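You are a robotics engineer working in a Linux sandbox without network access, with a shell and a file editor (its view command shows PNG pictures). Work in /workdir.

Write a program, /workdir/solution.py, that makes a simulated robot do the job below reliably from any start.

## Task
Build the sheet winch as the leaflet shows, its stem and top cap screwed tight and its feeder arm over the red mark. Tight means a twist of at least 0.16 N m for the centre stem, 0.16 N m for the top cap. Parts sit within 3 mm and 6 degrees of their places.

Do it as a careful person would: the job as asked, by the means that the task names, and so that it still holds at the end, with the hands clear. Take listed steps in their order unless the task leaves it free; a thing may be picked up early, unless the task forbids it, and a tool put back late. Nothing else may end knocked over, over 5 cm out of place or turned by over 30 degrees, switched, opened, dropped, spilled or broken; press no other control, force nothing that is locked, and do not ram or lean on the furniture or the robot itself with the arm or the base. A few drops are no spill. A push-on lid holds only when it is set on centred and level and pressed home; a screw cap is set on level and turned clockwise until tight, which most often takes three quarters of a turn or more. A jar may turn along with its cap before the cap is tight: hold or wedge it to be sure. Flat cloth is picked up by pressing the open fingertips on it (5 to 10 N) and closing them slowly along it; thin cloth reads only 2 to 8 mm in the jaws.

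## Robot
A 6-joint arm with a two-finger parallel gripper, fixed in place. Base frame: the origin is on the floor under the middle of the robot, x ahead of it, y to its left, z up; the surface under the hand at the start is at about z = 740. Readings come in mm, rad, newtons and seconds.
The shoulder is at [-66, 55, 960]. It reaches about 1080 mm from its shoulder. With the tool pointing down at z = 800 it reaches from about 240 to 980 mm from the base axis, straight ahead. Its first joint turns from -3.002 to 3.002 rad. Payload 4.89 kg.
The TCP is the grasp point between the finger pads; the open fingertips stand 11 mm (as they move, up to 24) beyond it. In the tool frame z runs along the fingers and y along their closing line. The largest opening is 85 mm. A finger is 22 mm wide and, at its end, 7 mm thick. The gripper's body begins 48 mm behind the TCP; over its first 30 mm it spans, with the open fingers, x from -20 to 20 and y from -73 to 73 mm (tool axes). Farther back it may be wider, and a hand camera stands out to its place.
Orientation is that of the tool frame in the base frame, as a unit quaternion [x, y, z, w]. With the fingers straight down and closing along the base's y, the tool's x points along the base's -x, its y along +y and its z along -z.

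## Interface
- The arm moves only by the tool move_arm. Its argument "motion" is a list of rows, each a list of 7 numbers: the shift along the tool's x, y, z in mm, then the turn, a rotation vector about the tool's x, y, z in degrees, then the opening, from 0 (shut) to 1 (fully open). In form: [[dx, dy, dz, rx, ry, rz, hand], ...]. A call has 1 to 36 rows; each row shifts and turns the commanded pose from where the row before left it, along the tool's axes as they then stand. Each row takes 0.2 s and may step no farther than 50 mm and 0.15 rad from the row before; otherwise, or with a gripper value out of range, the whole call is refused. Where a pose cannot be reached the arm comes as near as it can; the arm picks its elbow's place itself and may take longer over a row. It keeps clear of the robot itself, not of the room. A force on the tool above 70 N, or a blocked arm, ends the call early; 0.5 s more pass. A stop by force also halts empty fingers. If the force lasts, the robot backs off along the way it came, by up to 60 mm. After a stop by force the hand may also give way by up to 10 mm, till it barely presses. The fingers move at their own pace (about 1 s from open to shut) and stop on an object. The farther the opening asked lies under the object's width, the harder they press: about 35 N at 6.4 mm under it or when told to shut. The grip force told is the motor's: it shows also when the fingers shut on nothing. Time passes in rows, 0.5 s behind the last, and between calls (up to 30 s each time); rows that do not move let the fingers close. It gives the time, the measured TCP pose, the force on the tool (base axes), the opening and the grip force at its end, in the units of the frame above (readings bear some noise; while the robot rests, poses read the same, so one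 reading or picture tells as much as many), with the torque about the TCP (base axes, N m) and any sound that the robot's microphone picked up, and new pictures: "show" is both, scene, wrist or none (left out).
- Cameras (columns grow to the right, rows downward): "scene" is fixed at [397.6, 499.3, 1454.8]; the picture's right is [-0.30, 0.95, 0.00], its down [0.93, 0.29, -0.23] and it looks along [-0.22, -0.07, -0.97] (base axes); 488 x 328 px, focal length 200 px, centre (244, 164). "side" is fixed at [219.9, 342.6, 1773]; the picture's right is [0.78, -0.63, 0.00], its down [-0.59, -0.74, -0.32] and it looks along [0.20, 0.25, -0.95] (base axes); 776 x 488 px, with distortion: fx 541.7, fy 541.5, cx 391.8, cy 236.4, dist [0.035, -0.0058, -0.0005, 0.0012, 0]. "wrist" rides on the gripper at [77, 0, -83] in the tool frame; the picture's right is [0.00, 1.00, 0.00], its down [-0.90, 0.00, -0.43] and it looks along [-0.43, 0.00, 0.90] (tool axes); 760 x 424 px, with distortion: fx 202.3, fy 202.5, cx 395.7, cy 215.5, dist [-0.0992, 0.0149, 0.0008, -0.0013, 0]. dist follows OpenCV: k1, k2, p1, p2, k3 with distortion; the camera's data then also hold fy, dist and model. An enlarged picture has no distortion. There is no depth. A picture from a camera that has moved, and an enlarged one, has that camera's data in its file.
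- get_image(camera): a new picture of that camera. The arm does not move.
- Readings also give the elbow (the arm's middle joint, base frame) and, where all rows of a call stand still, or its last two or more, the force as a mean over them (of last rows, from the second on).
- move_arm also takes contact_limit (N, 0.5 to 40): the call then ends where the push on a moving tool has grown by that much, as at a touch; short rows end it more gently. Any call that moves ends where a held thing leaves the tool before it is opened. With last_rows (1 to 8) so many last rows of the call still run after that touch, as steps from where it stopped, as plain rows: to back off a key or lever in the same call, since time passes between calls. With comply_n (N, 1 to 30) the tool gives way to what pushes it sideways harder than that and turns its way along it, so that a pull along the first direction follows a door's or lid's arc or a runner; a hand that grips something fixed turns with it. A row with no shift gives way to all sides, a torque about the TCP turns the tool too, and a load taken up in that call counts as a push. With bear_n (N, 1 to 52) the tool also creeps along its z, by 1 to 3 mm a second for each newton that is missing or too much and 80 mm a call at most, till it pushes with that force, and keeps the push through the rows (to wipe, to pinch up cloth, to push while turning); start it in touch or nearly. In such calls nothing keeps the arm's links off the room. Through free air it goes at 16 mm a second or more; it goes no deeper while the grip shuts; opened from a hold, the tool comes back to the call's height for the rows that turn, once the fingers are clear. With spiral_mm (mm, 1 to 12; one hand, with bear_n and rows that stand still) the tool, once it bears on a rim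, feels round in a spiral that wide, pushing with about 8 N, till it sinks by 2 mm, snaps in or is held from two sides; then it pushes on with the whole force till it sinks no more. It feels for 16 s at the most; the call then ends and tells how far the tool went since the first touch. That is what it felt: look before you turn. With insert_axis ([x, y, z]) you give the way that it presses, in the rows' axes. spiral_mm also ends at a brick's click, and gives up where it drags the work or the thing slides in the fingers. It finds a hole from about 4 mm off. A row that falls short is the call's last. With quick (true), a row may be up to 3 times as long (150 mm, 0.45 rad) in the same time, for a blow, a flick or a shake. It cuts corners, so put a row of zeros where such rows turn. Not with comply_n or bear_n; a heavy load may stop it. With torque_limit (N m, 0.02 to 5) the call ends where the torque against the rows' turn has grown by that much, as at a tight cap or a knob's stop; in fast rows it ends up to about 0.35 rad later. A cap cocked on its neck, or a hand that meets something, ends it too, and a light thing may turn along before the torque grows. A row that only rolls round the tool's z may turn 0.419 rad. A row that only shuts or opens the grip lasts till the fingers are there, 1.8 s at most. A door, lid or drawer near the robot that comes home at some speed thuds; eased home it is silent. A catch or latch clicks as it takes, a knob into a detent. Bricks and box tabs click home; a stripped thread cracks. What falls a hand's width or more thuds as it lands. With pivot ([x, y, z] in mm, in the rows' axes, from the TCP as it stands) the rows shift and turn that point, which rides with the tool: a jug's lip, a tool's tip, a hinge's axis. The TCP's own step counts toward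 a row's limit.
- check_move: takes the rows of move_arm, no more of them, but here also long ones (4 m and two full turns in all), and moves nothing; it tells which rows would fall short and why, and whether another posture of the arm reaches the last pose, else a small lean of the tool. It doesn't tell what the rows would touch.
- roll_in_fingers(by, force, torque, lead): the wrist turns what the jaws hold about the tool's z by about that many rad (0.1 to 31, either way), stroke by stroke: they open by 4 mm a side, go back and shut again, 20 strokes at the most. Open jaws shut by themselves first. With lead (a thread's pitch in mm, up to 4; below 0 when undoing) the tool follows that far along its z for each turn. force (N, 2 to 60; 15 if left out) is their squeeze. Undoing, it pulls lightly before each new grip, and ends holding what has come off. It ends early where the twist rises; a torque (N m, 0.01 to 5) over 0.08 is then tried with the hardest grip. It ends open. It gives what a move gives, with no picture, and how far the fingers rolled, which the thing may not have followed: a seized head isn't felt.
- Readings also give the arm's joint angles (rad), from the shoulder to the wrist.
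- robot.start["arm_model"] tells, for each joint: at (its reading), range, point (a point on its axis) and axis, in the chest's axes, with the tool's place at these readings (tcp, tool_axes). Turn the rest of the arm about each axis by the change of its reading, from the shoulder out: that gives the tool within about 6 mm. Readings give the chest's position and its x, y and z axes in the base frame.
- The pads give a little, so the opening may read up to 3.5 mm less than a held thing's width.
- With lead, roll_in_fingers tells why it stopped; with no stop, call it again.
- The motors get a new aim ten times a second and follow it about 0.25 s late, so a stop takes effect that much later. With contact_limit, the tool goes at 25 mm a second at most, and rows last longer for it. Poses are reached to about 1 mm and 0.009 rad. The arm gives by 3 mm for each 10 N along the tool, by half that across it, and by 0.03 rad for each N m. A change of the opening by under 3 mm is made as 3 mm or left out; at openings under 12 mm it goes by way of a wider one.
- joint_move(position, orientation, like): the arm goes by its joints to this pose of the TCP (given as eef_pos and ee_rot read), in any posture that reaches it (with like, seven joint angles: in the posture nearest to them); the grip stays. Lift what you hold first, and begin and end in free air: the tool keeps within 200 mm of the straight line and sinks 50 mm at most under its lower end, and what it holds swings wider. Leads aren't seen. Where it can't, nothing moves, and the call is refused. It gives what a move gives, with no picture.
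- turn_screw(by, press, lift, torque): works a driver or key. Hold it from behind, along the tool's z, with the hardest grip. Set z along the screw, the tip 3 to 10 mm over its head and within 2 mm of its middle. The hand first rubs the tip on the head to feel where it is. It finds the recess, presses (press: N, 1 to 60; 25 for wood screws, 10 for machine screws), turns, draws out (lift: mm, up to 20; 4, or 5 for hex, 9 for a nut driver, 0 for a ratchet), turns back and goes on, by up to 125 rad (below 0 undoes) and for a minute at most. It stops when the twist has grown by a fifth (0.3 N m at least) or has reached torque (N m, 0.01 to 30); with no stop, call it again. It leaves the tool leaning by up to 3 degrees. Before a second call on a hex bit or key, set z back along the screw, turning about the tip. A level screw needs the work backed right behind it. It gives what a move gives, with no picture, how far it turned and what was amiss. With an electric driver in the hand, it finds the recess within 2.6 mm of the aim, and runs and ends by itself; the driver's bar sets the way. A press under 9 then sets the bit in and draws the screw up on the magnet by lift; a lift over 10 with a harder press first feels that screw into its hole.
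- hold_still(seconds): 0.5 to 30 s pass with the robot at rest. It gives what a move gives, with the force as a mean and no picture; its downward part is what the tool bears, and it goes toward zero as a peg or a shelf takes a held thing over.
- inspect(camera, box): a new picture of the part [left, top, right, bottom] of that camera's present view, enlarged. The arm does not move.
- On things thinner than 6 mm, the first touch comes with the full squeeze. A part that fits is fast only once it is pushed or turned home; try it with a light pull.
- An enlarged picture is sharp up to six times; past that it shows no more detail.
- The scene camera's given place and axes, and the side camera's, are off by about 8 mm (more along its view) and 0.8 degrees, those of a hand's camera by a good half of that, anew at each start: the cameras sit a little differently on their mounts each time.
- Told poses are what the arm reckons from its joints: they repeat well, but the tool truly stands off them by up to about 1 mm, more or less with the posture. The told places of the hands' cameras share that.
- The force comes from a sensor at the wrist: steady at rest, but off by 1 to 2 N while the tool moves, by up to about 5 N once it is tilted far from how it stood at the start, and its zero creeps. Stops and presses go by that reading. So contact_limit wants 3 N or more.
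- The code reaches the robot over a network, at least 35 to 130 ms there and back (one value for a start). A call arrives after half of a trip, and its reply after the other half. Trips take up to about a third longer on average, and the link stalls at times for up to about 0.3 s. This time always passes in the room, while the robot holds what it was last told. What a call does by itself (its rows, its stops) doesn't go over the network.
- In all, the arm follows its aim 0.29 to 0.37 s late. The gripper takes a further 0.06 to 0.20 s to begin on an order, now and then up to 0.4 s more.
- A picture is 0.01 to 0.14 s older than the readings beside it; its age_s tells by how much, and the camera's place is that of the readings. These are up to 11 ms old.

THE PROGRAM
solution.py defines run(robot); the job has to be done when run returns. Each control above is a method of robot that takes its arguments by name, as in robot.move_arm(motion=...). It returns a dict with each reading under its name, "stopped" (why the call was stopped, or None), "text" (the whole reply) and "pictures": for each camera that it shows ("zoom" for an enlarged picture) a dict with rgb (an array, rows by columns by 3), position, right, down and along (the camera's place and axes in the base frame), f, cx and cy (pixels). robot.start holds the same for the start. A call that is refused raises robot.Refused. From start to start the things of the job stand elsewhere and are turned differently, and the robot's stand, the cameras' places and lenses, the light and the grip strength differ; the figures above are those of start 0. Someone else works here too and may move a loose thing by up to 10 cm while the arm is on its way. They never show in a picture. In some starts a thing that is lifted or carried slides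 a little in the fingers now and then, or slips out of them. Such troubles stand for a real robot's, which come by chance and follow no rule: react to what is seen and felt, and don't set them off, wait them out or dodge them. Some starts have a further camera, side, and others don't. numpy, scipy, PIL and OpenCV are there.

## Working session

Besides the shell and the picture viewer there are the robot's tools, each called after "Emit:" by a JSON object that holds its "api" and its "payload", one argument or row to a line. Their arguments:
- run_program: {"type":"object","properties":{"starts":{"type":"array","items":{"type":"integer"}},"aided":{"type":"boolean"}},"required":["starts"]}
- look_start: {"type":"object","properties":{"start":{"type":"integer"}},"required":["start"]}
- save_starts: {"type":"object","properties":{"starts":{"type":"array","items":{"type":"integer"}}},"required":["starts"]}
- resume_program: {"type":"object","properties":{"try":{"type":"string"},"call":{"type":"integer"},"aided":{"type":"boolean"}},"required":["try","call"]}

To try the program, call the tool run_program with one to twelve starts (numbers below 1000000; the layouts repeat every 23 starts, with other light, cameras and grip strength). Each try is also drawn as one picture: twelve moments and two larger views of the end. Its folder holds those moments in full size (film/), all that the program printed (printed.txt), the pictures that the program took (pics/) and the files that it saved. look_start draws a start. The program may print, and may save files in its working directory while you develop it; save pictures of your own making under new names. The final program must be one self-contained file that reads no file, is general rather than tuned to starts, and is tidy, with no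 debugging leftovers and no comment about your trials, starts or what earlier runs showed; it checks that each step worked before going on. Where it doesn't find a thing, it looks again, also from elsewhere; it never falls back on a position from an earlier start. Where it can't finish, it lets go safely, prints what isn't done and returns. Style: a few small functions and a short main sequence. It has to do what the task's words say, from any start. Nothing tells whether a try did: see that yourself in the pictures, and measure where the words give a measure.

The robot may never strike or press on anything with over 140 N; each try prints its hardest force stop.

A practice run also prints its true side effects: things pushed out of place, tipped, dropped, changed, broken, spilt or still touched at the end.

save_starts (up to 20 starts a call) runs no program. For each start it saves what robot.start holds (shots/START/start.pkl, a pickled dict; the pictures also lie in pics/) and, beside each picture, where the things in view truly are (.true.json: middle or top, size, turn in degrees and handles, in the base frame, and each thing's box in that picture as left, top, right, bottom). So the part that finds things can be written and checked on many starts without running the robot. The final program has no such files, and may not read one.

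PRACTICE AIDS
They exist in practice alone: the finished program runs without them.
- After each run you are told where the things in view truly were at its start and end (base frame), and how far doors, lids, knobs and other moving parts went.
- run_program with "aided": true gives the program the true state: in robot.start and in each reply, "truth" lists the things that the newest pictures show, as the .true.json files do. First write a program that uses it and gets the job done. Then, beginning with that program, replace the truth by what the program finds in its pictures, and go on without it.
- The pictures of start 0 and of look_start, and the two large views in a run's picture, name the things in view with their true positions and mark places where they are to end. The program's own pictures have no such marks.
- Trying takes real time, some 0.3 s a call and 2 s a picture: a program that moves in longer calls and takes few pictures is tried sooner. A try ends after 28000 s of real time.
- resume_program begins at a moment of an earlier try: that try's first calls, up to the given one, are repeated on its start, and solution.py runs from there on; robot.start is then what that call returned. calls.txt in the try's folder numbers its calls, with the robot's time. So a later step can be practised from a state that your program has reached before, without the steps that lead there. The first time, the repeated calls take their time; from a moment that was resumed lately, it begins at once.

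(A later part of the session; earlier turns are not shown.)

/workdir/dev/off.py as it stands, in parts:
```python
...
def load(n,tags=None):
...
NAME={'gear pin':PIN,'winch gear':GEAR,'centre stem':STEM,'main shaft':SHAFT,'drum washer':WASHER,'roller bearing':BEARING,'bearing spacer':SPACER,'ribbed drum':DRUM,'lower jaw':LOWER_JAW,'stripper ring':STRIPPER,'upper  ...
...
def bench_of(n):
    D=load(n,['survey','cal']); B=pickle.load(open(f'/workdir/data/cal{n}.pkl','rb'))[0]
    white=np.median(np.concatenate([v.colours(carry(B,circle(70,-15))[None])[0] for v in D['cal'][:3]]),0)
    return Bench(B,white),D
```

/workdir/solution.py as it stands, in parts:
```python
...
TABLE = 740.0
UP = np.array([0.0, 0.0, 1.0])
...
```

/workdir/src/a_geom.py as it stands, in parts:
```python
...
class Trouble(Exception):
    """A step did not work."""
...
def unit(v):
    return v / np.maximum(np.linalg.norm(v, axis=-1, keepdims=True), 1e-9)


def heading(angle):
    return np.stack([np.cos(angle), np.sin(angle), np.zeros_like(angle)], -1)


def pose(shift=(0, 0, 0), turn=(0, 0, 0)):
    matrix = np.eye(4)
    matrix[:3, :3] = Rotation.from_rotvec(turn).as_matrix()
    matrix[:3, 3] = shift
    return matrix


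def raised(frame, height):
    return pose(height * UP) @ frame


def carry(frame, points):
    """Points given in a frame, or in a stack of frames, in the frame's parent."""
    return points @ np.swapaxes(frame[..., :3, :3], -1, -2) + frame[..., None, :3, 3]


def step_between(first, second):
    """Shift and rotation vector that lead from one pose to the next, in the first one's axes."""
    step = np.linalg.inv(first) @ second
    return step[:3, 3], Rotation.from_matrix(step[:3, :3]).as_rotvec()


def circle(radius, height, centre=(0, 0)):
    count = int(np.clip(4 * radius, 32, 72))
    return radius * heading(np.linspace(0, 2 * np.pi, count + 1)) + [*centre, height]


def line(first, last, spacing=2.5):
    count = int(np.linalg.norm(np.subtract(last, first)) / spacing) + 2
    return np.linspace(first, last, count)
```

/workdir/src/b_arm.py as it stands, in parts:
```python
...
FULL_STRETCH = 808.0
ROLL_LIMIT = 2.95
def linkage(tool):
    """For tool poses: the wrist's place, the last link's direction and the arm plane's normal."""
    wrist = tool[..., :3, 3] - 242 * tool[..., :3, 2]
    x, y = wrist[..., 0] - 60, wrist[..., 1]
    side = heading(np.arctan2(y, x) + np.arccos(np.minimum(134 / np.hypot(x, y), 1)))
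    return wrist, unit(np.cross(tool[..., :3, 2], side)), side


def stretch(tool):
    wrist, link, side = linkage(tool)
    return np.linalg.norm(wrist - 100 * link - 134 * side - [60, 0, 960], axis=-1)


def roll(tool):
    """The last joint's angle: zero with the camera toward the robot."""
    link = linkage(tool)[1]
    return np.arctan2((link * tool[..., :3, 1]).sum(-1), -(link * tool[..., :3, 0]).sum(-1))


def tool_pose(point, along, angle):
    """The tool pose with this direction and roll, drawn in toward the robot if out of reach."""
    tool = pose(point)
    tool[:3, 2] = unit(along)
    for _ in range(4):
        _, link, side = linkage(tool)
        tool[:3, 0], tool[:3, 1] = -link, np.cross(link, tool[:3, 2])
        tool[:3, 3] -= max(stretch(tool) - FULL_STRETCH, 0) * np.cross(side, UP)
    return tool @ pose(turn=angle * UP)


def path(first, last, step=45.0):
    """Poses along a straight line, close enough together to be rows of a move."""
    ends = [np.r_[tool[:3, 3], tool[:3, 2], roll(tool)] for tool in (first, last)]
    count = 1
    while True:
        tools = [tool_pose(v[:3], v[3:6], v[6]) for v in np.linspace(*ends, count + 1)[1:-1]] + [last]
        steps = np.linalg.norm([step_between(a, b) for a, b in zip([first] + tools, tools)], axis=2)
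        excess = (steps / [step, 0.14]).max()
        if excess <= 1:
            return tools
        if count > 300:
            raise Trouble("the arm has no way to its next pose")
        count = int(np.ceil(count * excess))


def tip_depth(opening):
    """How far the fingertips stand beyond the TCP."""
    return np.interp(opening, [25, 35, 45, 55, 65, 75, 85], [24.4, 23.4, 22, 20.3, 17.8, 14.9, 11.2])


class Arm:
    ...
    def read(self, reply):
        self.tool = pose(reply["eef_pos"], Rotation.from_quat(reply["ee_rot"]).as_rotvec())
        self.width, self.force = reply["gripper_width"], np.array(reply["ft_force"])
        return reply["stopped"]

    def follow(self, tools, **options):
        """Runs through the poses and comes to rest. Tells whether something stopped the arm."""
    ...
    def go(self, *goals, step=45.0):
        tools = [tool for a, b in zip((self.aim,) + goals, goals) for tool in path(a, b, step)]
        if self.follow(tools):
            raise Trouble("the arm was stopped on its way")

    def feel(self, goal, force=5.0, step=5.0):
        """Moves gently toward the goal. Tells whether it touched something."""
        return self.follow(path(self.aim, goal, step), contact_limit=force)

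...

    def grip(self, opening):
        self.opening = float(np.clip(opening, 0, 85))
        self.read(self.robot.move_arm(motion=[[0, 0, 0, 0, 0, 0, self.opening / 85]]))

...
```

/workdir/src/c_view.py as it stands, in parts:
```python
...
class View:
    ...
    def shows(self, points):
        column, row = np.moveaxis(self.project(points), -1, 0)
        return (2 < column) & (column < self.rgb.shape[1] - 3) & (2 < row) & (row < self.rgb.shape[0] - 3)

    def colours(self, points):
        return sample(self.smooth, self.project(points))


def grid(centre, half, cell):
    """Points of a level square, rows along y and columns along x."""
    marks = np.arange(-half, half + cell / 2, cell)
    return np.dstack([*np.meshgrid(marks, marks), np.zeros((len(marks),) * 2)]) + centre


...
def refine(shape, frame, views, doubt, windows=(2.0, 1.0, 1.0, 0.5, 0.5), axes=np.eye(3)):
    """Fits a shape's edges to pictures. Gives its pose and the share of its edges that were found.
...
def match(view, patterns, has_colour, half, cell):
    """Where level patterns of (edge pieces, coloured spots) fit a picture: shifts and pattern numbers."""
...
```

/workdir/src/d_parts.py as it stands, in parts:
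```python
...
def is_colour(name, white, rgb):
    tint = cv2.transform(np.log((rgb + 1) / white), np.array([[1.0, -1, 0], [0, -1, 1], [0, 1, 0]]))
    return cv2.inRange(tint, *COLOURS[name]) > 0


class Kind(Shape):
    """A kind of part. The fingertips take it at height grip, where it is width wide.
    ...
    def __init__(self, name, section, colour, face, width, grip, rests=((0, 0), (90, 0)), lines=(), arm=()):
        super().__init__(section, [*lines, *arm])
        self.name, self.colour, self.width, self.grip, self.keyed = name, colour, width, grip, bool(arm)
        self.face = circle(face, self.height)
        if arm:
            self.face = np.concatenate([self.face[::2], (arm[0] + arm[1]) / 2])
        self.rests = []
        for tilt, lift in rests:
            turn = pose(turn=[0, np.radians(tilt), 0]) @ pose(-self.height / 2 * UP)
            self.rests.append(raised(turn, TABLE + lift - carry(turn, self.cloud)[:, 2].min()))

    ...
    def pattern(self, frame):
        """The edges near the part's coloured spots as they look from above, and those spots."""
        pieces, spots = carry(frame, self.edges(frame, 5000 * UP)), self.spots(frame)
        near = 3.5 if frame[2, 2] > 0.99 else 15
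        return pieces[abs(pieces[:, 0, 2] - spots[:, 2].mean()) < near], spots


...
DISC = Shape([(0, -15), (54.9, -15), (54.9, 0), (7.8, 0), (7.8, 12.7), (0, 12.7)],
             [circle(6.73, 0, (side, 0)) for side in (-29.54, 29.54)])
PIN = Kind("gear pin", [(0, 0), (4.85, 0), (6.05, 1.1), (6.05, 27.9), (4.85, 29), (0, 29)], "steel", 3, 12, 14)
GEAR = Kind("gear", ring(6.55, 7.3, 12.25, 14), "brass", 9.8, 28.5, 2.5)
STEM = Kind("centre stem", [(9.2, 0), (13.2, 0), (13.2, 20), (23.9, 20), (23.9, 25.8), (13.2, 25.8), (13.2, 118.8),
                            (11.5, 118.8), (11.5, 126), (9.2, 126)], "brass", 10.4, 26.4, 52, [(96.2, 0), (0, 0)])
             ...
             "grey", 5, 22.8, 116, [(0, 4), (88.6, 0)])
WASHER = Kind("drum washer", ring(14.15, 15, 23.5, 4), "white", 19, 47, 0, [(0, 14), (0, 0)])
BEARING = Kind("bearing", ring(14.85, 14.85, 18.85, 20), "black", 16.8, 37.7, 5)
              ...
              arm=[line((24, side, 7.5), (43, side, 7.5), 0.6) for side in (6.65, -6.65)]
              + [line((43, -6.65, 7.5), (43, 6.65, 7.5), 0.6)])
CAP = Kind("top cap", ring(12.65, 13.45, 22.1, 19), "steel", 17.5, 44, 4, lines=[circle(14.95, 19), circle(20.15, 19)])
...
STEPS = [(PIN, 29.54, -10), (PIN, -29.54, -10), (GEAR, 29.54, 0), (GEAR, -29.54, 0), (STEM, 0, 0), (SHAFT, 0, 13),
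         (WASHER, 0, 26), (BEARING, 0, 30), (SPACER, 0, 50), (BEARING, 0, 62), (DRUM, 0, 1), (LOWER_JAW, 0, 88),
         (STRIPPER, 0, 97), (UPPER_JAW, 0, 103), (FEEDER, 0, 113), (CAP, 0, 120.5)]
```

View /tmp/m1.png

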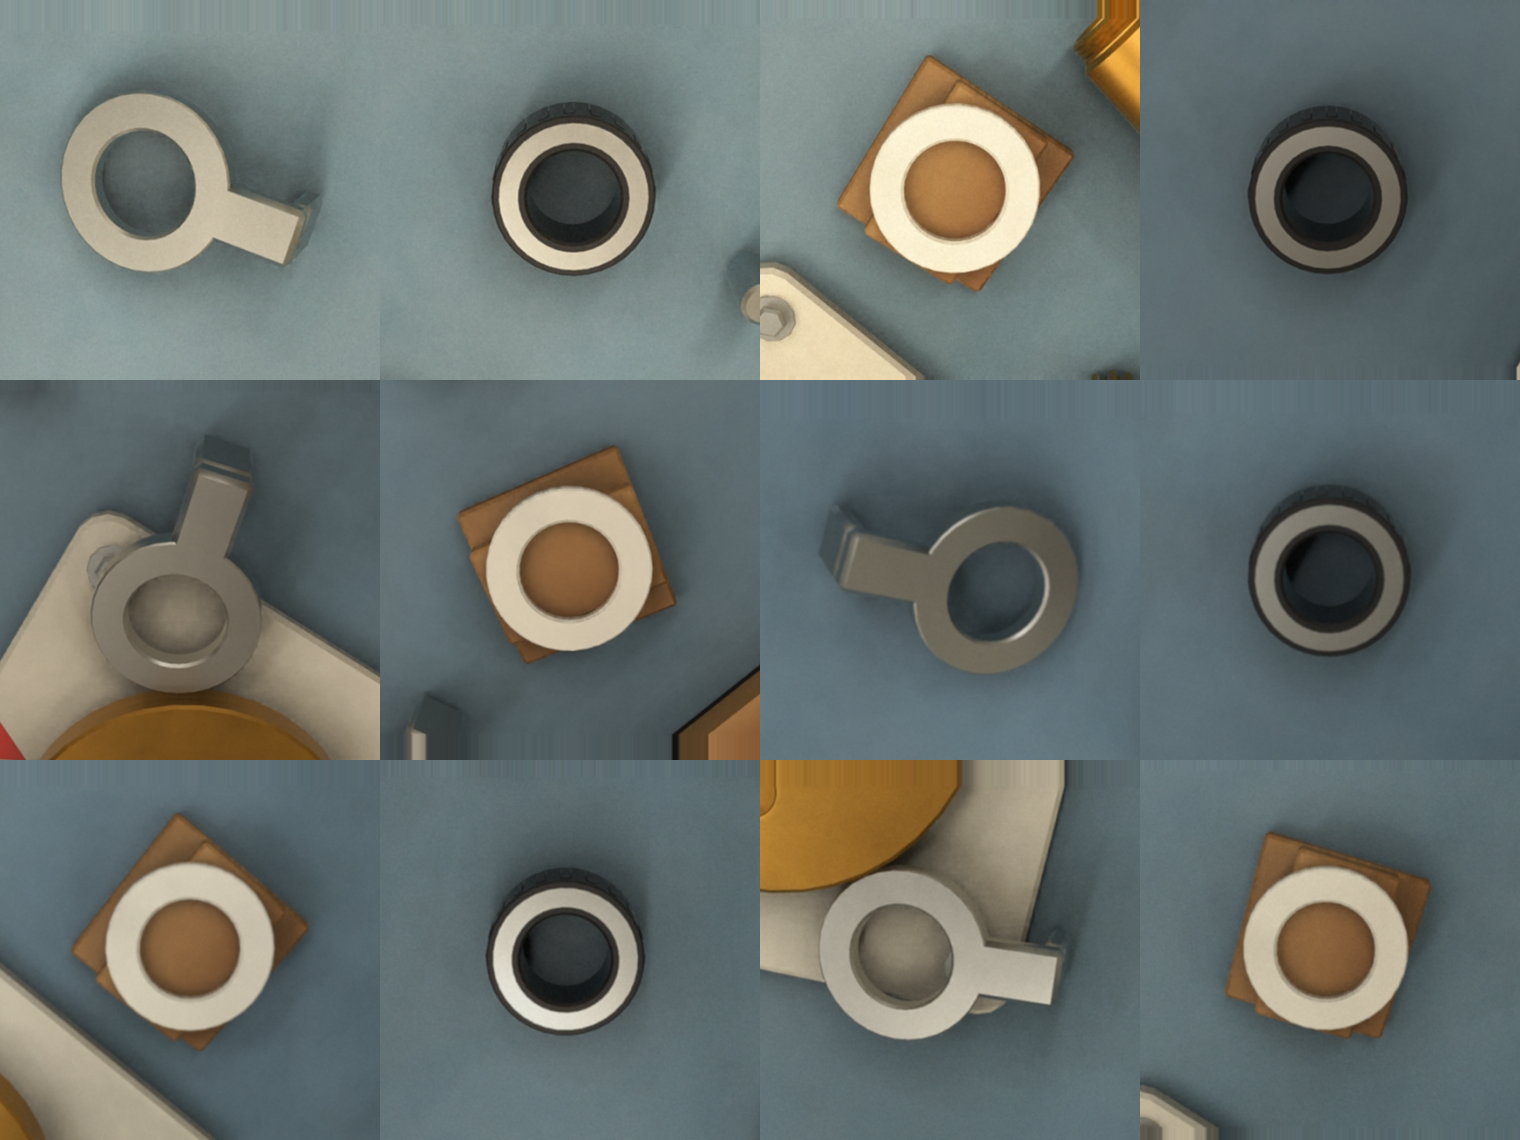

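```bash
cd /workdir; python - <<'EOF'
s=open('src/b_arm.py').read()
a=s.index('    def feel('); b=s.index('    def grip(')
s=s[:a]+'''    def feel(self, shift, force=5.0, step=4.0):
        """Moves gently by the shift. Tells whether it touched something."""
        start = self.aim
        touched = self.follow(path(start, pose(shift) @ start, step), contact_limit=force)
        if touched:
            self.aim = pose(unit(shift) * (unit(shift) @ (self.tool - start)[:3, 3])) @ start
        return touched

    def settle(self, goal, point):
        """Goes to the goal and takes out the error that the readings show at a point of the tool frame."""
        self.go(goal)
        for _ in range(4):
            shift, turn = carry(goal - self.tool, point[None])[0], step_between(self.tool, goal)[1]
            if np.hypot(*shift[:2]) < 0.45 and abs(shift[2]) < 1 and np.linalg.norm(turn) < 0.012:
                break
            if np.linalg.norm(turn) >= 0.012:
                self.go(self.aim @ pose(step_between(self.tool, goal)[0], turn))
            else:
                self.go(pose(0.7 * shift) @ self.aim)
            self.aim = goal

    def holds(self):
        return self.width > self.opening + 4

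'''+s[b:]
s=s.replace('''def tool_pose(point''','''def reachable(tool):
    return (260 < stretch(tool)) & (stretch(tool) < FULL_STRETCH) & (abs(roll(tool)) < ROLL_LIMIT)


def tool_pose(point''')
s=s.replace('''def path(first''','''def facing(point, direction):
    """The tool pointing down, with the camera as nearly in this direction from it as the wrist allows."""
    tool = pose(point)
    tool[:3, :3] = np.column_stack([direction, np.cross(-UP, direction), -UP])
    return tool_pose(point, -UP, np.clip(roll(tool), -ROLL_LIMIT, ROLL_LIMIT))


def at_height(tool, height):
    return tool_pose([*tool[:2, 3], height], tool[:3, 2], roll(tool))


def path(first''')
open('src/b_arm.py','w').write(s)

s=open('src/d_parts.py').read()
s=s.replace('"white", 19, 47, 0, [(0, 14), (0, 0)])','"white", 19, 47, 0.5, [(0, 14), (0, 0)])')
s=s.replace('''              + [line((43, -6.65, 7.5), (43, 6.65, 7.5), 0.6)])''','''              + [line((43, -6.65, 7.5), (43, 6.65, 7.5), 0.6)])''')
open('src/d_parts.py','w').write(s)
EOF
cat > src/e_bench.py <<'EOF'
# ---------------------------------------------------------------- what is on the bench

class Bench:
    """What is known of the bench: the base, the fixed things, the loose parts and the fitted ones."""

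    def __init__(self, base, white):
        self.base, self.white = base, white
        self.loose, self.fitted = [], []
        self.leaflet, self.blocks = None, np.zeros((0, 3))

    def seat(self, step):
        kind, offset, height = STEPS[step]
        return self.base @ pose([offset, 0, height], -np.pi / 2 * UP)

    def cloud(self, but=None):
        """Points over everything on the bench, but for one part and a block that it lies on."""
        blocks = self.blocks
        if but is not None and but[2, 3] > TABLE + 12:
            blocks = blocks[np.hypot(*(blocks - but[:3, 3]).T[:2]) > 36]
        clouds = [blocks, carry(self.base, DISC.cloud), carry(self.base, grid(-15 * UP, 80, 4).reshape(-1, 3))]
        clouds += [carry(frame, kind.cloud) for kind, frame in self.loose + self.fitted if frame is not but]
        if self.leaflet is not None:
            sheet = grid(np.array([0, 210, 0]), 210, 8).reshape(-1, 3)
            clouds.append(carry(self.leaflet, sheet[sheet[:, 1] < 290]))
        return np.concatenate(clouds)

    def entry(self, kind, seat):
        """How far above its seat a part is just clear of what it goes on."""
        cloud = np.concatenate([carry(frame, part.cloud) for part, frame in [(DISC, self.base)] + self.fitted])
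        return cloud[np.hypot(*(cloud - seat[:3, 3]).T[:2]) < kind.radius, 2].max() - seat[2, 3] + 4

    def map_fixed_things(self, views):
        """Finds the wooden blocks and the leaning leaflet."""
        points = carry(self.base, grid(-10 * UP, 660, 3))
        shown = np.array([view.shows(points) for view in views])
        wood, paper = (np.array([is_colour(name, self.white, view.colours(points)) for view in views]) & shown
                       for name in ("wood", "white"))
        blocks = cv2.morphologyEx(np.uint8(wood.sum(0) > 0.6 * shown.sum(0)), cv2.MORPH_OPEN, np.ones((4, 4)))
        self.blocks = np.concatenate([points[blocks > 0] + lift * UP for lift in (-6, 2, 10)])
        _, labels, sizes, _ = cv2.connectedComponentsWithStats(
            cv2.morphologyEx(np.uint8(paper.any(0)), cv2.MORPH_CLOSE, np.ones((3, 3))))
        if len(sizes) > 1 and sizes[1:, 4].max() > 3500:
            self.leaflet = leaning_sheet(points[labels == 1 + sizes[1:, 4].argmax()], self.base)

    def behind_leaflet(self, point, eye):
        if self.leaflet is None:
            return False
        point, eye = carry(np.linalg.inv(self.leaflet), np.array([point, eye]))
        crossing = eye + (point - eye) * eye[2] / (eye[2] - point[2])
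        return point[2] < 5 and abs(crossing[0]) < 215 and crossing[1] > 0

    def score(self, kind, frame, view):
        """Fits a part near a pose. Gives how well edges and colour agree, and the fitted pose."""
        swing = 0.08 * (frame[2, 2] < 0.999)
        fits = [refine(kind, frame @ pose(slide * UP), [view], [2, 2, 2, swing, swing, 2 * swing],
                       (4, 3, 2, 1, 1, 0.5) if swing else (2, 1, 1, 0.5))
                for slide in ((0, -6, 6, -12, 12) if frame[2, 2] < 0.7 else (0,))]
        frame, share = max(fits, key=lambda fit: fit[1])
        return share * self.colour_share(kind, frame, view) ** 2, frame

    def colour_share(self, kind, frame, view):
        spots = kind.spots(frame)
        return np.mean(is_colour(kind.colour, self.white, view.colours(spots[None]))[0] & view.shows(spots))

    def sightings(self, kind, views, rests):
        """Every likely pose of a kind of part in the pictures, as (score, kind, pose)."""
        found = []
        for rest in rests:
            turns = [pose(turn=angle * UP) @ rest
                     for angle in np.radians(range(0, 360, 6 if kind.keyed or rest[2, 2] < 0.999 else 360))]
            patterns = [kind.pattern(turn) for turn in turns]
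            cell = 1.25 if len(turns) == 1 or kind.radius < 10 else 2
            for view in views:
                for shift, which in match(view, patterns, lambda rgb: is_colour(kind.colour, self.white, rgb), 330, cell):
                    frame = pose(shift) @ turns[which]
                    if not self.behind_leaflet(kind.middle(frame), view.eye):
                        score, frame = self.score(kind, frame, view)
                        found.append((score, kind, frame))
        return found

    def is_free(self, kind, frame):
        """Whether a part can lie there: not where another one is, nor at a bolt or a hole of the base."""
        taken = [(other.middle(place), max(kind.radius, other.radius)) for other, place in self.loose + self.fitted]
        taken += [(point, 10) for point in carry(self.base, BOLTS_AND_HOLES) if kind in (PIN, GEAR)]
        return all(np.hypot(*(kind.middle(frame) - point)[:2]) > distance for point, distance in taken)

    def search(self, kinds, views, every_way=False):
        """Adds the best sightings of these kinds to the loose parts. Gives the kinds that are still missing."""
        found = [sighting for kind in set(kinds)
                 for sighting in self.sightings(kind, views, kind.rests if every_way else kind.rests[:1])]
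        missing = list(kinds)
        for score, kind, frame in sorted(found, key=lambda sighting: -sighting[0] - 0.3 * sighting[1].keyed):
            if score > 0.3 and kind in missing and self.is_free(kind, frame):
                missing.remove(kind)
                self.loose.append((kind, frame))
        return missing

    def refresh(self, view):
        """Brings the loose parts in a picture up to date, and looks in it for those that have gone."""
        known, self.loose, gone = self.loose, [], []
        for kind, frame in known:
            if np.hypot(*(kind.middle(frame) - view.target)[:2]) < 110 and view.shows(kind.spots(frame)).all():
                score, frame = self.score(kind, frame, view)
                if score < 0.25:
                    gone.append((kind, frame))
                    continue
            self.loose.append((kind, frame))
        self.search([kind for kind, _ in gone], [view])


def leaning_sheet(points, base):
    """The leaflet's pose, from its outline on the table: origin in the middle of its lower edge, y up the sheet."""
    def front(angle):
        depth = points @ heading(angle)
        return points[depth < np.percentile(depth, 1) + 10]

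    away = np.arctan2(*(points.mean(0) - base[:3, 3])[1::-1])
    angle = max(away + np.radians(np.arange(-50, 50, 0.5)), key=lambda each: len(front(each)))
    turn = pose(turn=(angle - np.pi / 2) * UP)
    edge = carry(np.linalg.inv(turn), front(angle))
    middle = [np.percentile(edge[:, 0], [1, 99]).mean(), np.percentile(edge[:, 1], 10), TABLE]
    return turn @ pose(middle, [np.radians(72), 0, 0])


EOF
python - <<'EOF'
s=open('/workdir/src/d_parts.py').read()
s=s.replace('''PIN = Kind(''','''BOLTS_AND_HOLES = np.array([(62, 62, 0), (62, -62, 0), (-62, 62, 0), (-62, -62, 0), (29.5, 0, 0), (-29.5, 0, 0)])
PIN = Kind(''')
open('/workdir/src/d_parts.py','w').write(s)
EOF
cat > src/f_plan.py <<'EOF'
# ---------------------------------------------------------------- planning

def balls(tools, opening):
    """Balls that fill the hand and the forearm at these tool poses: middles and radii, 18 for the pads first."""
    side, tip = opening / 2, tip_depth(opening)
    finger = [(x, side + 3.6, tip - back, 3.6) for x in (-7.5, 0, 7.5) for back in (3.6, 10, 17)]
    finger += [(sign * x, side + out, tip - back, radius) for sign in (1, -1)
               for x, out, back, radius in ((6, 6, 28, 6.5), (11, 9, 43, 8), (6, 24, 51, 9))]
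    finger += [(0, side / 2 + 43, tip - 68, 14), (0, 58, -78, 16), (0, 25, -68, 21)]
    hand = np.array([(x, sign * y, z, radius) for x, y, z, radius in finger for sign in (1, -1)]
                    + [(0, 0, -68, 21), (0, 0, -105, 42), (0, 0, -145, 45), (0, 0, -190, 48), (0, 0, -242, 62),
                       (77, 0, -88, 24), (55, 0, -105, 18)])
    wrist, link, across = linkage(tools)
    end = wrist - 100 * link - 134 * across
    inward = unit([60, 0, 960] - end)
    bend = np.arccos(np.clip(stretch(tools) / 817, 0, 1))[..., None]
    forearm = np.cos(bend) * inward + np.sin(bend) * unit(UP - inward[..., 2:] * inward)
    arm = np.stack([end + 134 * across, end + 67 * across, end, end + 90 * forearm, end + 180 * forearm], -2)
    return np.concatenate([carry(tools, hand[:, :3]), arm], -2), np.r_[hand[:, 3], 58, 50, 58, 48, 48]


def room(tools, opening, cloud):
    """For each tool pose: the gap between the pads and the cloud, and that of the rest to the cloud or the table."""
    middles, radii = balls(tools, opening)
    gaps = np.minimum(cKDTree(cloud).query(middles, distance_upper_bound=90)[0] - radii, 30)
    return gaps[..., :18].min(-1), np.minimum(gaps, middles[..., 2] - radii - TABLE)[..., 18:].min(-1)


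def lifted(tools, heights):
    return np.array([raised(tools, height) for height in heights])


def grasp_options(kind, frame, leans):
    """Tool poses that pinch a part with the pads level and just clear of the table, and how good each pinch is."""
    tip = tip_depth(kind.width)
    spins = np.array([pose(turn=np.radians(angle) * UP) for angle in range(0, 360, 10)
                      if not kind.keyed or abs(np.sin(np.radians(angle))) < 0.55])
    tools, merits = [], []
    for lean in leans:
        offset = np.clip(lean / 3, -7, 7)
        pinch = pose(turn=[0, np.radians(180 + lean), 0]) @ pose([offset, 0, -tip])
        for slide in (0, 2, 4, -3, -6) if kind is not STEM else (0, 12, 24, -10):
            height = kind.grip + slide + (11 - abs(offset)) * abs(np.sin(np.radians(lean)))
            tools.extend(frame @ spins @ raised(pinch, height))
            merits.extend([-0.4 * abs(lean) - 6 * abs(slide) / np.sqrt(kind.height)] * len(spins))
    tools = np.array(tools)
    corners = np.array([(x, y * (kind.width / 2 + 3), tip) for x in (-11, 11) for y in (-1, 1)])
    tools[:, 2, 3] += np.maximum(TABLE + 0.8 - carry(tools, corners)[..., 2].min(1), 0)
    x, _, z = carry(np.linalg.inv(tools) @ frame, np.arange(*kind.waist, 0.5)[:, None] * UP).T
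    touch = 0.5 * ((abs(x) < 10.5) & (z < tip - 0.2) & (z > tip - 36)).sum(0)
    good = (touch >= 2.5) & (tools[:, 2, 2] < -0.6) & (abs(tools[:, 2, 1]) < 0.2) & reachable(lifted(tools, (0, 45))).all(0)
    return tools[good], (merits + np.minimum(touch, 8) - 3 * abs(tools[:, 2, 1]))[good]


def ranked_grasps(bench, kind, frame, leans):
    """The grasps of a part that leave room for the hand, best first, as (tool pose, opening)."""
    tools, merits = grasp_options(kind, frame, leans)
    others, ranked = bench.cloud(but=frame), []
    for margin in (14, 7) if len(tools) else ():
        opening = min(kind.width + margin, 85)
        pads, rest = room(lifted(tools, (0, 4, 30, 70, 120)), opening, others)
        fits = (pads[0] > 0) & (rest.min(0) > 3) & (np.minimum(*room(tools, opening, carry(frame, kind.cloud))) > 0.5)
        worth = merits + 0.5 * margin + 3 * np.minimum(pads[1:].min(0), 7) + 0.6 * np.minimum(rest.min(0), 20)
        worth = worth - abs(roll(tools))
        ranked += [(worth[k], tools[k], opening) for k in np.flatnonzero(fits)]
    return [grasp[1:] for grasp in sorted(ranked, key=lambda grasp: -grasp[0])]


def plan_seating(bench, kind, seat, grasp, present_roll):
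    """How a held part is best turned on its seat, and how far above it the hand has to let go; or None."""
    entry = bench.entry(kind, seat)
    frames = np.array([seat @ pose(turn=np.radians(angle) * UP) for angle in range(0, 360, 360 if kind.keyed else 15)])
    frames = frames[reachable(lifted(frames @ grasp, (0, entry + 20))).all(0)]
    if not len(frames):
        return None
    lifts = np.arange(0, entry + 20, 3)
    pads, rest = room(lifted(frames @ grasp, lifts), min(kind.width + 8, 85), bench.cloud())
    free = np.minimum.accumulate(((pads > -0.5) & (rest > 3))[::-1])[::-1]
    lowest, each = np.minimum((~free).sum(0), len(lifts) - 3), np.arange(len(frames))
    worth = (2 * np.minimum(pads[lowest + 2, each], 8) + 0.3 * np.minimum(rest[lowest, each], 20) - lifts[lowest]
             - abs(roll(frames @ grasp) - present_roll) - 5 * (abs(roll(frames @ grasp)) > 2.6))
    best = worth.argmax()
    return (frames[best], lifts[lowest[best]]) if lifts[lowest[best]] < entry - 9 else None


def plan_grasp(bench, kind, frame, seat):
    """The best grasp from which the part can go on its seat; or None."""
    leans = (0, 10, -10, 20, -20, 30, -30) if frame[2, 2] > 0.7 else (45, -45, 49, -49, 52, -52)
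    for tool, opening in ranked_grasps(bench, kind, frame, leans)[:40]:
        if plan_seating(bench, kind, seat, np.linalg.inv(frame) @ tool, roll(tool)):
            return tool, opening
    return None


def plan_laying(bench, kind, frame, grasp, seat):
    """A free place where a held part can be put down as it lay before, and taken again for its seat."""
    rest = min(kind.rests, key=lambda each: abs(each[2, 2] - frame[2, 2]) + 0.001 * each[2, 3])
    cloud = bench.cloud()
    spots = carry(bench.base, grid(-22 * UP, 280, 20).reshape(-1, 3))
    gaps = cKDTree(cloud[:, :2]).query(spots[:, :2])[0]
    spots = spots[np.argsort(np.hypot(*(spots - bench.base[:3, 3]).T[:2]) / 20 - np.minimum(gaps, 110))]
    for spot in spots[:12]:
        for angle in np.radians(range(0, 360, 30)):
            place = pose(spot * [1, 1, 0], angle * UP) @ rest
            tool = place @ grasp
            if (reachable(lifted(tool, (0, 45))).all() and tool[2, 2] < -0.55
                    and min(room(tool, kind.width + 8, cloud)) > 5 and plan_grasp(bench, kind, place, seat)):
                return place
    raise Trouble(f"there is no free place to put the {kind.name} down")


EOF
python - <<'EOF'
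s=open('/workdir/src/d_parts.py').read()
s=s.replace('''        self.face = circle(face, self.height)
''','''        self.face, self.waist = circle(face, self.height), (grip if self.height > 100 else 0, self.height)
''')
open('/workdir/src/d_parts.py','w').write(s)
EOF
cat > dev/t16.py <<'EOF'
exec(open('dev/off.py').read())
TR=pickle.load(open('data/true_frames.pkl','rb')); BY={k.name:k for k in NAME.values()}
for n in map(int,sys.argv[1:]):
    b,D=bench_of(n); b.map_fixed_things(D['survey']); b.loose=[(BY[nm],F) for nm,F in TR[n]]
    print('layout',n)
    for step,(kind,_,_) in enumerate(STEPS):
        t=time.time(); seat=b.seat(step); k,F=[p for p in b.loose if p[0] is kind][0]
        g=plan_grasp(b,kind,F,seat); t1=time.time()
        if g is None: print('  ',kind.name,'NO GRASP',len(ranked_grasps(b,kind,F,range(-140,141,10))))
        else:
            tool,op=g; G=np.linalg.inv(F)@tool; rm=room(tool,op,b.cloud(but=F))
            b.loose=[p for p in b.loose if p[1] is not F]
            fr,lift=plan_seating(b,kind,seat,G,roll(tool)); T=raised(fr@G,lift); r2=room(T,kind.width+8,b.cloud())
            lean=np.degrees(np.arctan2(G[2,0],-G[2,2]))
            if abs(lean)>1 or min(rm)<7 or n==0 or op<kind.width+13: print(f'   {kind.name:14s} lean {lean:4.0f} open {op-kind.width:.0f} tip {carry(G,np.array([[0,0,tip_depth(kind.width)]]))[0,2]-kind.grip:.1f} roll {roll(tool):5.2f} str {stretch(tool):.0f} room {rm[0]:.1f} {rm[1]:.1f} | lift {lift:.0f} roll {roll(T):5.2f} room {r2[0]:.1f} {r2[1]:.1f}  t {t1-t:.1f} {time.time()-t1:.1f}')
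        b.loose=[p for p in b.loose if p[1] is not F]; b.fitted.append((kind,seat))
EOF
(python dev/t16.py 0 1 2 3 4 5 > /tmp/o1 2>&1 &) ; python dev/t16.py 6 7 8 9 10 11 > /tmp/o2 2>&1; sleep 15; cat /tmp/o1 /tmp/o2
```

```text
layout 0
   gear pin       lean   -0 open 14 tip -0.0 roll -0.02 str 499 room 24.9 30.0 | lift 0 roll -1.26 room 4.1 19.7  t 4.0 0.2
   gear pin       lean  -20 open 14 tip 3.8 roll -0.01 str 779 room 30.0 30.0 | lift 0 roll -1.47 room 5.0 20.1  t 1.1 0.2
   gear           lean   -0 open 14 tip -0.0 roll -0.66 str 711 room 7.4 20.9 | lift 0 roll -1.09 room 3.5 16.7  t 5.7 0.2
   gear           lean   -0 open 14 tip -0.0 roll -0.00 str 471 room 27.5 25.7 | lift 0 roll -0.84 room 3.4 16.7  t 2.5 0.3
   centre stem    lean   52 open 14 tip 8.7 roll  0.43 str 607 room 21.5 17.5 | lift 0 roll  0.53 room 30.0 30.0  t 0.5 0.2
   main shaft     lean  -20 open 14 tip 3.8 roll -0.01 str 766 room 30.0 30.0 | lift 0 roll -0.00 room 7.5 27.2  t 2.2 0.6
   drum washer    lean   -0 open 14 tip -0.0 roll -0.08 str 644 room 20.1 30.0 | lift 48 roll -0.00 room 14.3 3.2  t 1.6 0.4
   bearing        lean   -0 open 14 tip 0.0 roll -0.07 str 524 room 30.0 28.6 | lift 39 roll -0.00 room 9.7 4.0  t 3.5 0.6
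   red spacer     lean   -0 open 14 tip -0.0 roll -0.01 str 799 room 30.0 25.5 | lift 21 roll  0.08 room 9.0 3.2  t 1.5 0.4
   bearing        lean   -0 open 14 tip 0.0 roll  0.05 str 738 room 30.0 28.5 | lift 6 roll -0.00 room 9.7 3.0  t 2.5 0.3
   drum           lean   -0 open 14 tip 0.0 roll -0.03 str 545 room 30.0 30.0 | lift 0 roll  0.08 room 10.8 11.0  t 1.0 0.3
   lower jaw      lean   -0 open 14 tip 0.0 roll  0.09 str 533 room 30.0 27.4 | lift 0 roll  0.17 room 12.6 12.4  t 1.0 0.2
   stripper ring  lean   -0 open 14 tip 0.0 roll  0.73 str 675 room 21.3 20.5 | lift 0 roll  0.61 room 5.1 17.4  t 1.0 0.1
   upper jaw      lean  -10 open 14 tip 1.9 roll  0.08 str 772 room 30.0 27.1 | lift 0 roll  0.09 room 15.7 27.3  t 0.9 0.2
   feeder arm     lean   -0 open 14 tip 0.0 roll  0.09 str 306 room 30.0 25.6 | lift 0 roll -2.80 room 1.5 16.5  t 0.3 0.0
   top cap        lean   -0 open 14 tip -0.0 roll -0.01 str 442 room 30.0 28.3 | lift 0 roll  0.08 room 7.1 19.2  t 1.6 0.1
layout 1
   centre stem    lean   49 open 7 tip -1.7 roll -0.02 str 722 room 3.2 8.8 | lift 0 roll -0.02 room 25.2 30.0  t 0.4 0.3
   drum           lean  -20 open 14 tip 3.8 roll -0.01 str 775 room 30.0 30.0 | lift 0 roll  0.05 room 11.0 11.2  t 0.5 0.5
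layout 2
   centre stem NO GRASP 258
   main shaft     lean  -10 open 14 tip 1.9 roll -0.03 str 793 room 30.0 30.0 | lift 0 roll -0.04 room 7.6 27.4  t 2.4 0.7
   drum           lean  -10 open 14 tip 1.9 roll  0.02 str 780 room 30.0 30.0 | lift 0 roll  0.14 room 10.8 11.0  t 0.7 0.6
layout 3
   gear           lean  -20 open 14 tip 3.8 roll -0.00 str 772 room 30.0 25.7 | lift 0 roll -1.27 room 4.4 17.5  t 0.5 0.2
   centre stem    lean  -52 open 14 tip 8.7 roll  1.84 str 695 room 30.0 12.9 | lift 0 roll  2.03 room 30.0 30.0  t 0.5 0.3
   feeder arm     lean  -20 open 14 tip 3.8 roll  1.18 str 410 room 4.8 17.1 | lift 0 roll -0.35 room 2.4 16.9  t 1.1 0.0
layout 4
   centre stem    lean  -45 open 14 tip 7.8 roll -1.90 str 634 room 30.0 22.9 | lift 0 roll -2.06 room 30.0 30.0  t 0.5 0.3
layout 5
   gear           lean  -20 open 14 tip 3.8 roll -0.11 str 805 room 23.1 19.2 | lift 0 roll -1.08 room 4.3 17.5  t 0.6 0.2
   centre stem    lean  -45 open 14 tip 7.8 roll  2.46 str 695 room 30.0 17.4 | lift 0 roll  2.50 room 30.0 30.0  t 0.5 0.3
   main shaft     lean  -10 open 14 tip 1.9 roll -0.01 str 773 room 30.0 30.0 | lift 0 roll  0.03 room 7.6 27.4  t 3.3 0.8
layout 6
   gear           lean   -0 open 14 tip -0.0 roll  0.43 str 476 room 6.5 19.9 | lift 0 roll  1.20 room 3.4 16.7  t 4.7 0.2
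   centre stem NO GRASP 166
   drum           lean  -10 open 14 tip 1.9 roll -0.05 str 776 room 30.0 30.0 | lift 0 roll -0.16 room 10.8 11.0  t 0.8 0.4
   feeder arm     lean  -20 open 14 tip 3.8 roll -0.02 str 767 room 30.0 28.1 | lift 0 roll  0.49 room 2.4 16.9  t 0.3 0.0
layout 7
   centre stem    lean  -49 open 14 tip 20.3 roll  1.70 str 407 room 5.7 17.9 | lift 0 roll  1.73 room 30.0 30.0  t 0.6 0.3
   bearing        lean  -10 open 14 tip 1.9 roll  0.07 str 805 room 30.0 28.4 | lift 39 roll  0.13 room 9.7 4.6  t 0.8 0.3
layout 8
   centre stem    lean   52 open 14 tip 8.7 roll  1.05 str 499 room 3.3 14.1 | lift 0 roll  0.98 room 30.0 30.0  t 0.6 0.3
layout 9
   centre stem    lean  -49 open 14 tip 8.3 roll  0.32 str 777 room 30.0 19.8 | lift 0 roll  0.42 room 30.0 30.0  t 0.4 0.3
   red spacer     lean   10 open 14 tip 1.9 roll -0.03 str 304 room 28.3 25.6 | lift 21 roll -0.12 room 9.1 3.8  t 2.6 0.2
   feeder arm     lean  -20 open 7 tip -2.2 roll -2.95 str 492 room 0.1 5.0 | lift 3 roll  0.54 room -0.4 16.2  t 1.0 0.0
layout 10
   centre stem    lean  -45 open 14 tip 7.8 roll  1.46 str 478 room 30.0 22.5 | lift 0 roll  1.60 room 30.0 30.0  t 0.6 0.3
   drum           lean  -20 open 14 tip 3.8 roll  0.03 str 769 room 30.0 30.0 | lift 0 roll -0.07 room 11.0 11.2  t 0.6 0.6
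layout 11
   gear pin       lean  -30 open 14 tip 5.5 roll -0.00 str 799 room 30.0 22.8 | lift 0 roll  1.09 room 4.4 24.3  t 0.2 0.1
   centre stem    lean  -45 open 14 tip 7.8 roll  1.16 str 707 room 30.0 22.5 | lift 0 roll  1.05 room 30.0 30.0  t 0.7 0.4
   stripper ring  lean  -10 open 14 tip 1.9 roll -0.02 str 784 room 30.0 26.8 | lift 0 roll  0.05 room 5.8 17.9  t 0.7 0.2
```

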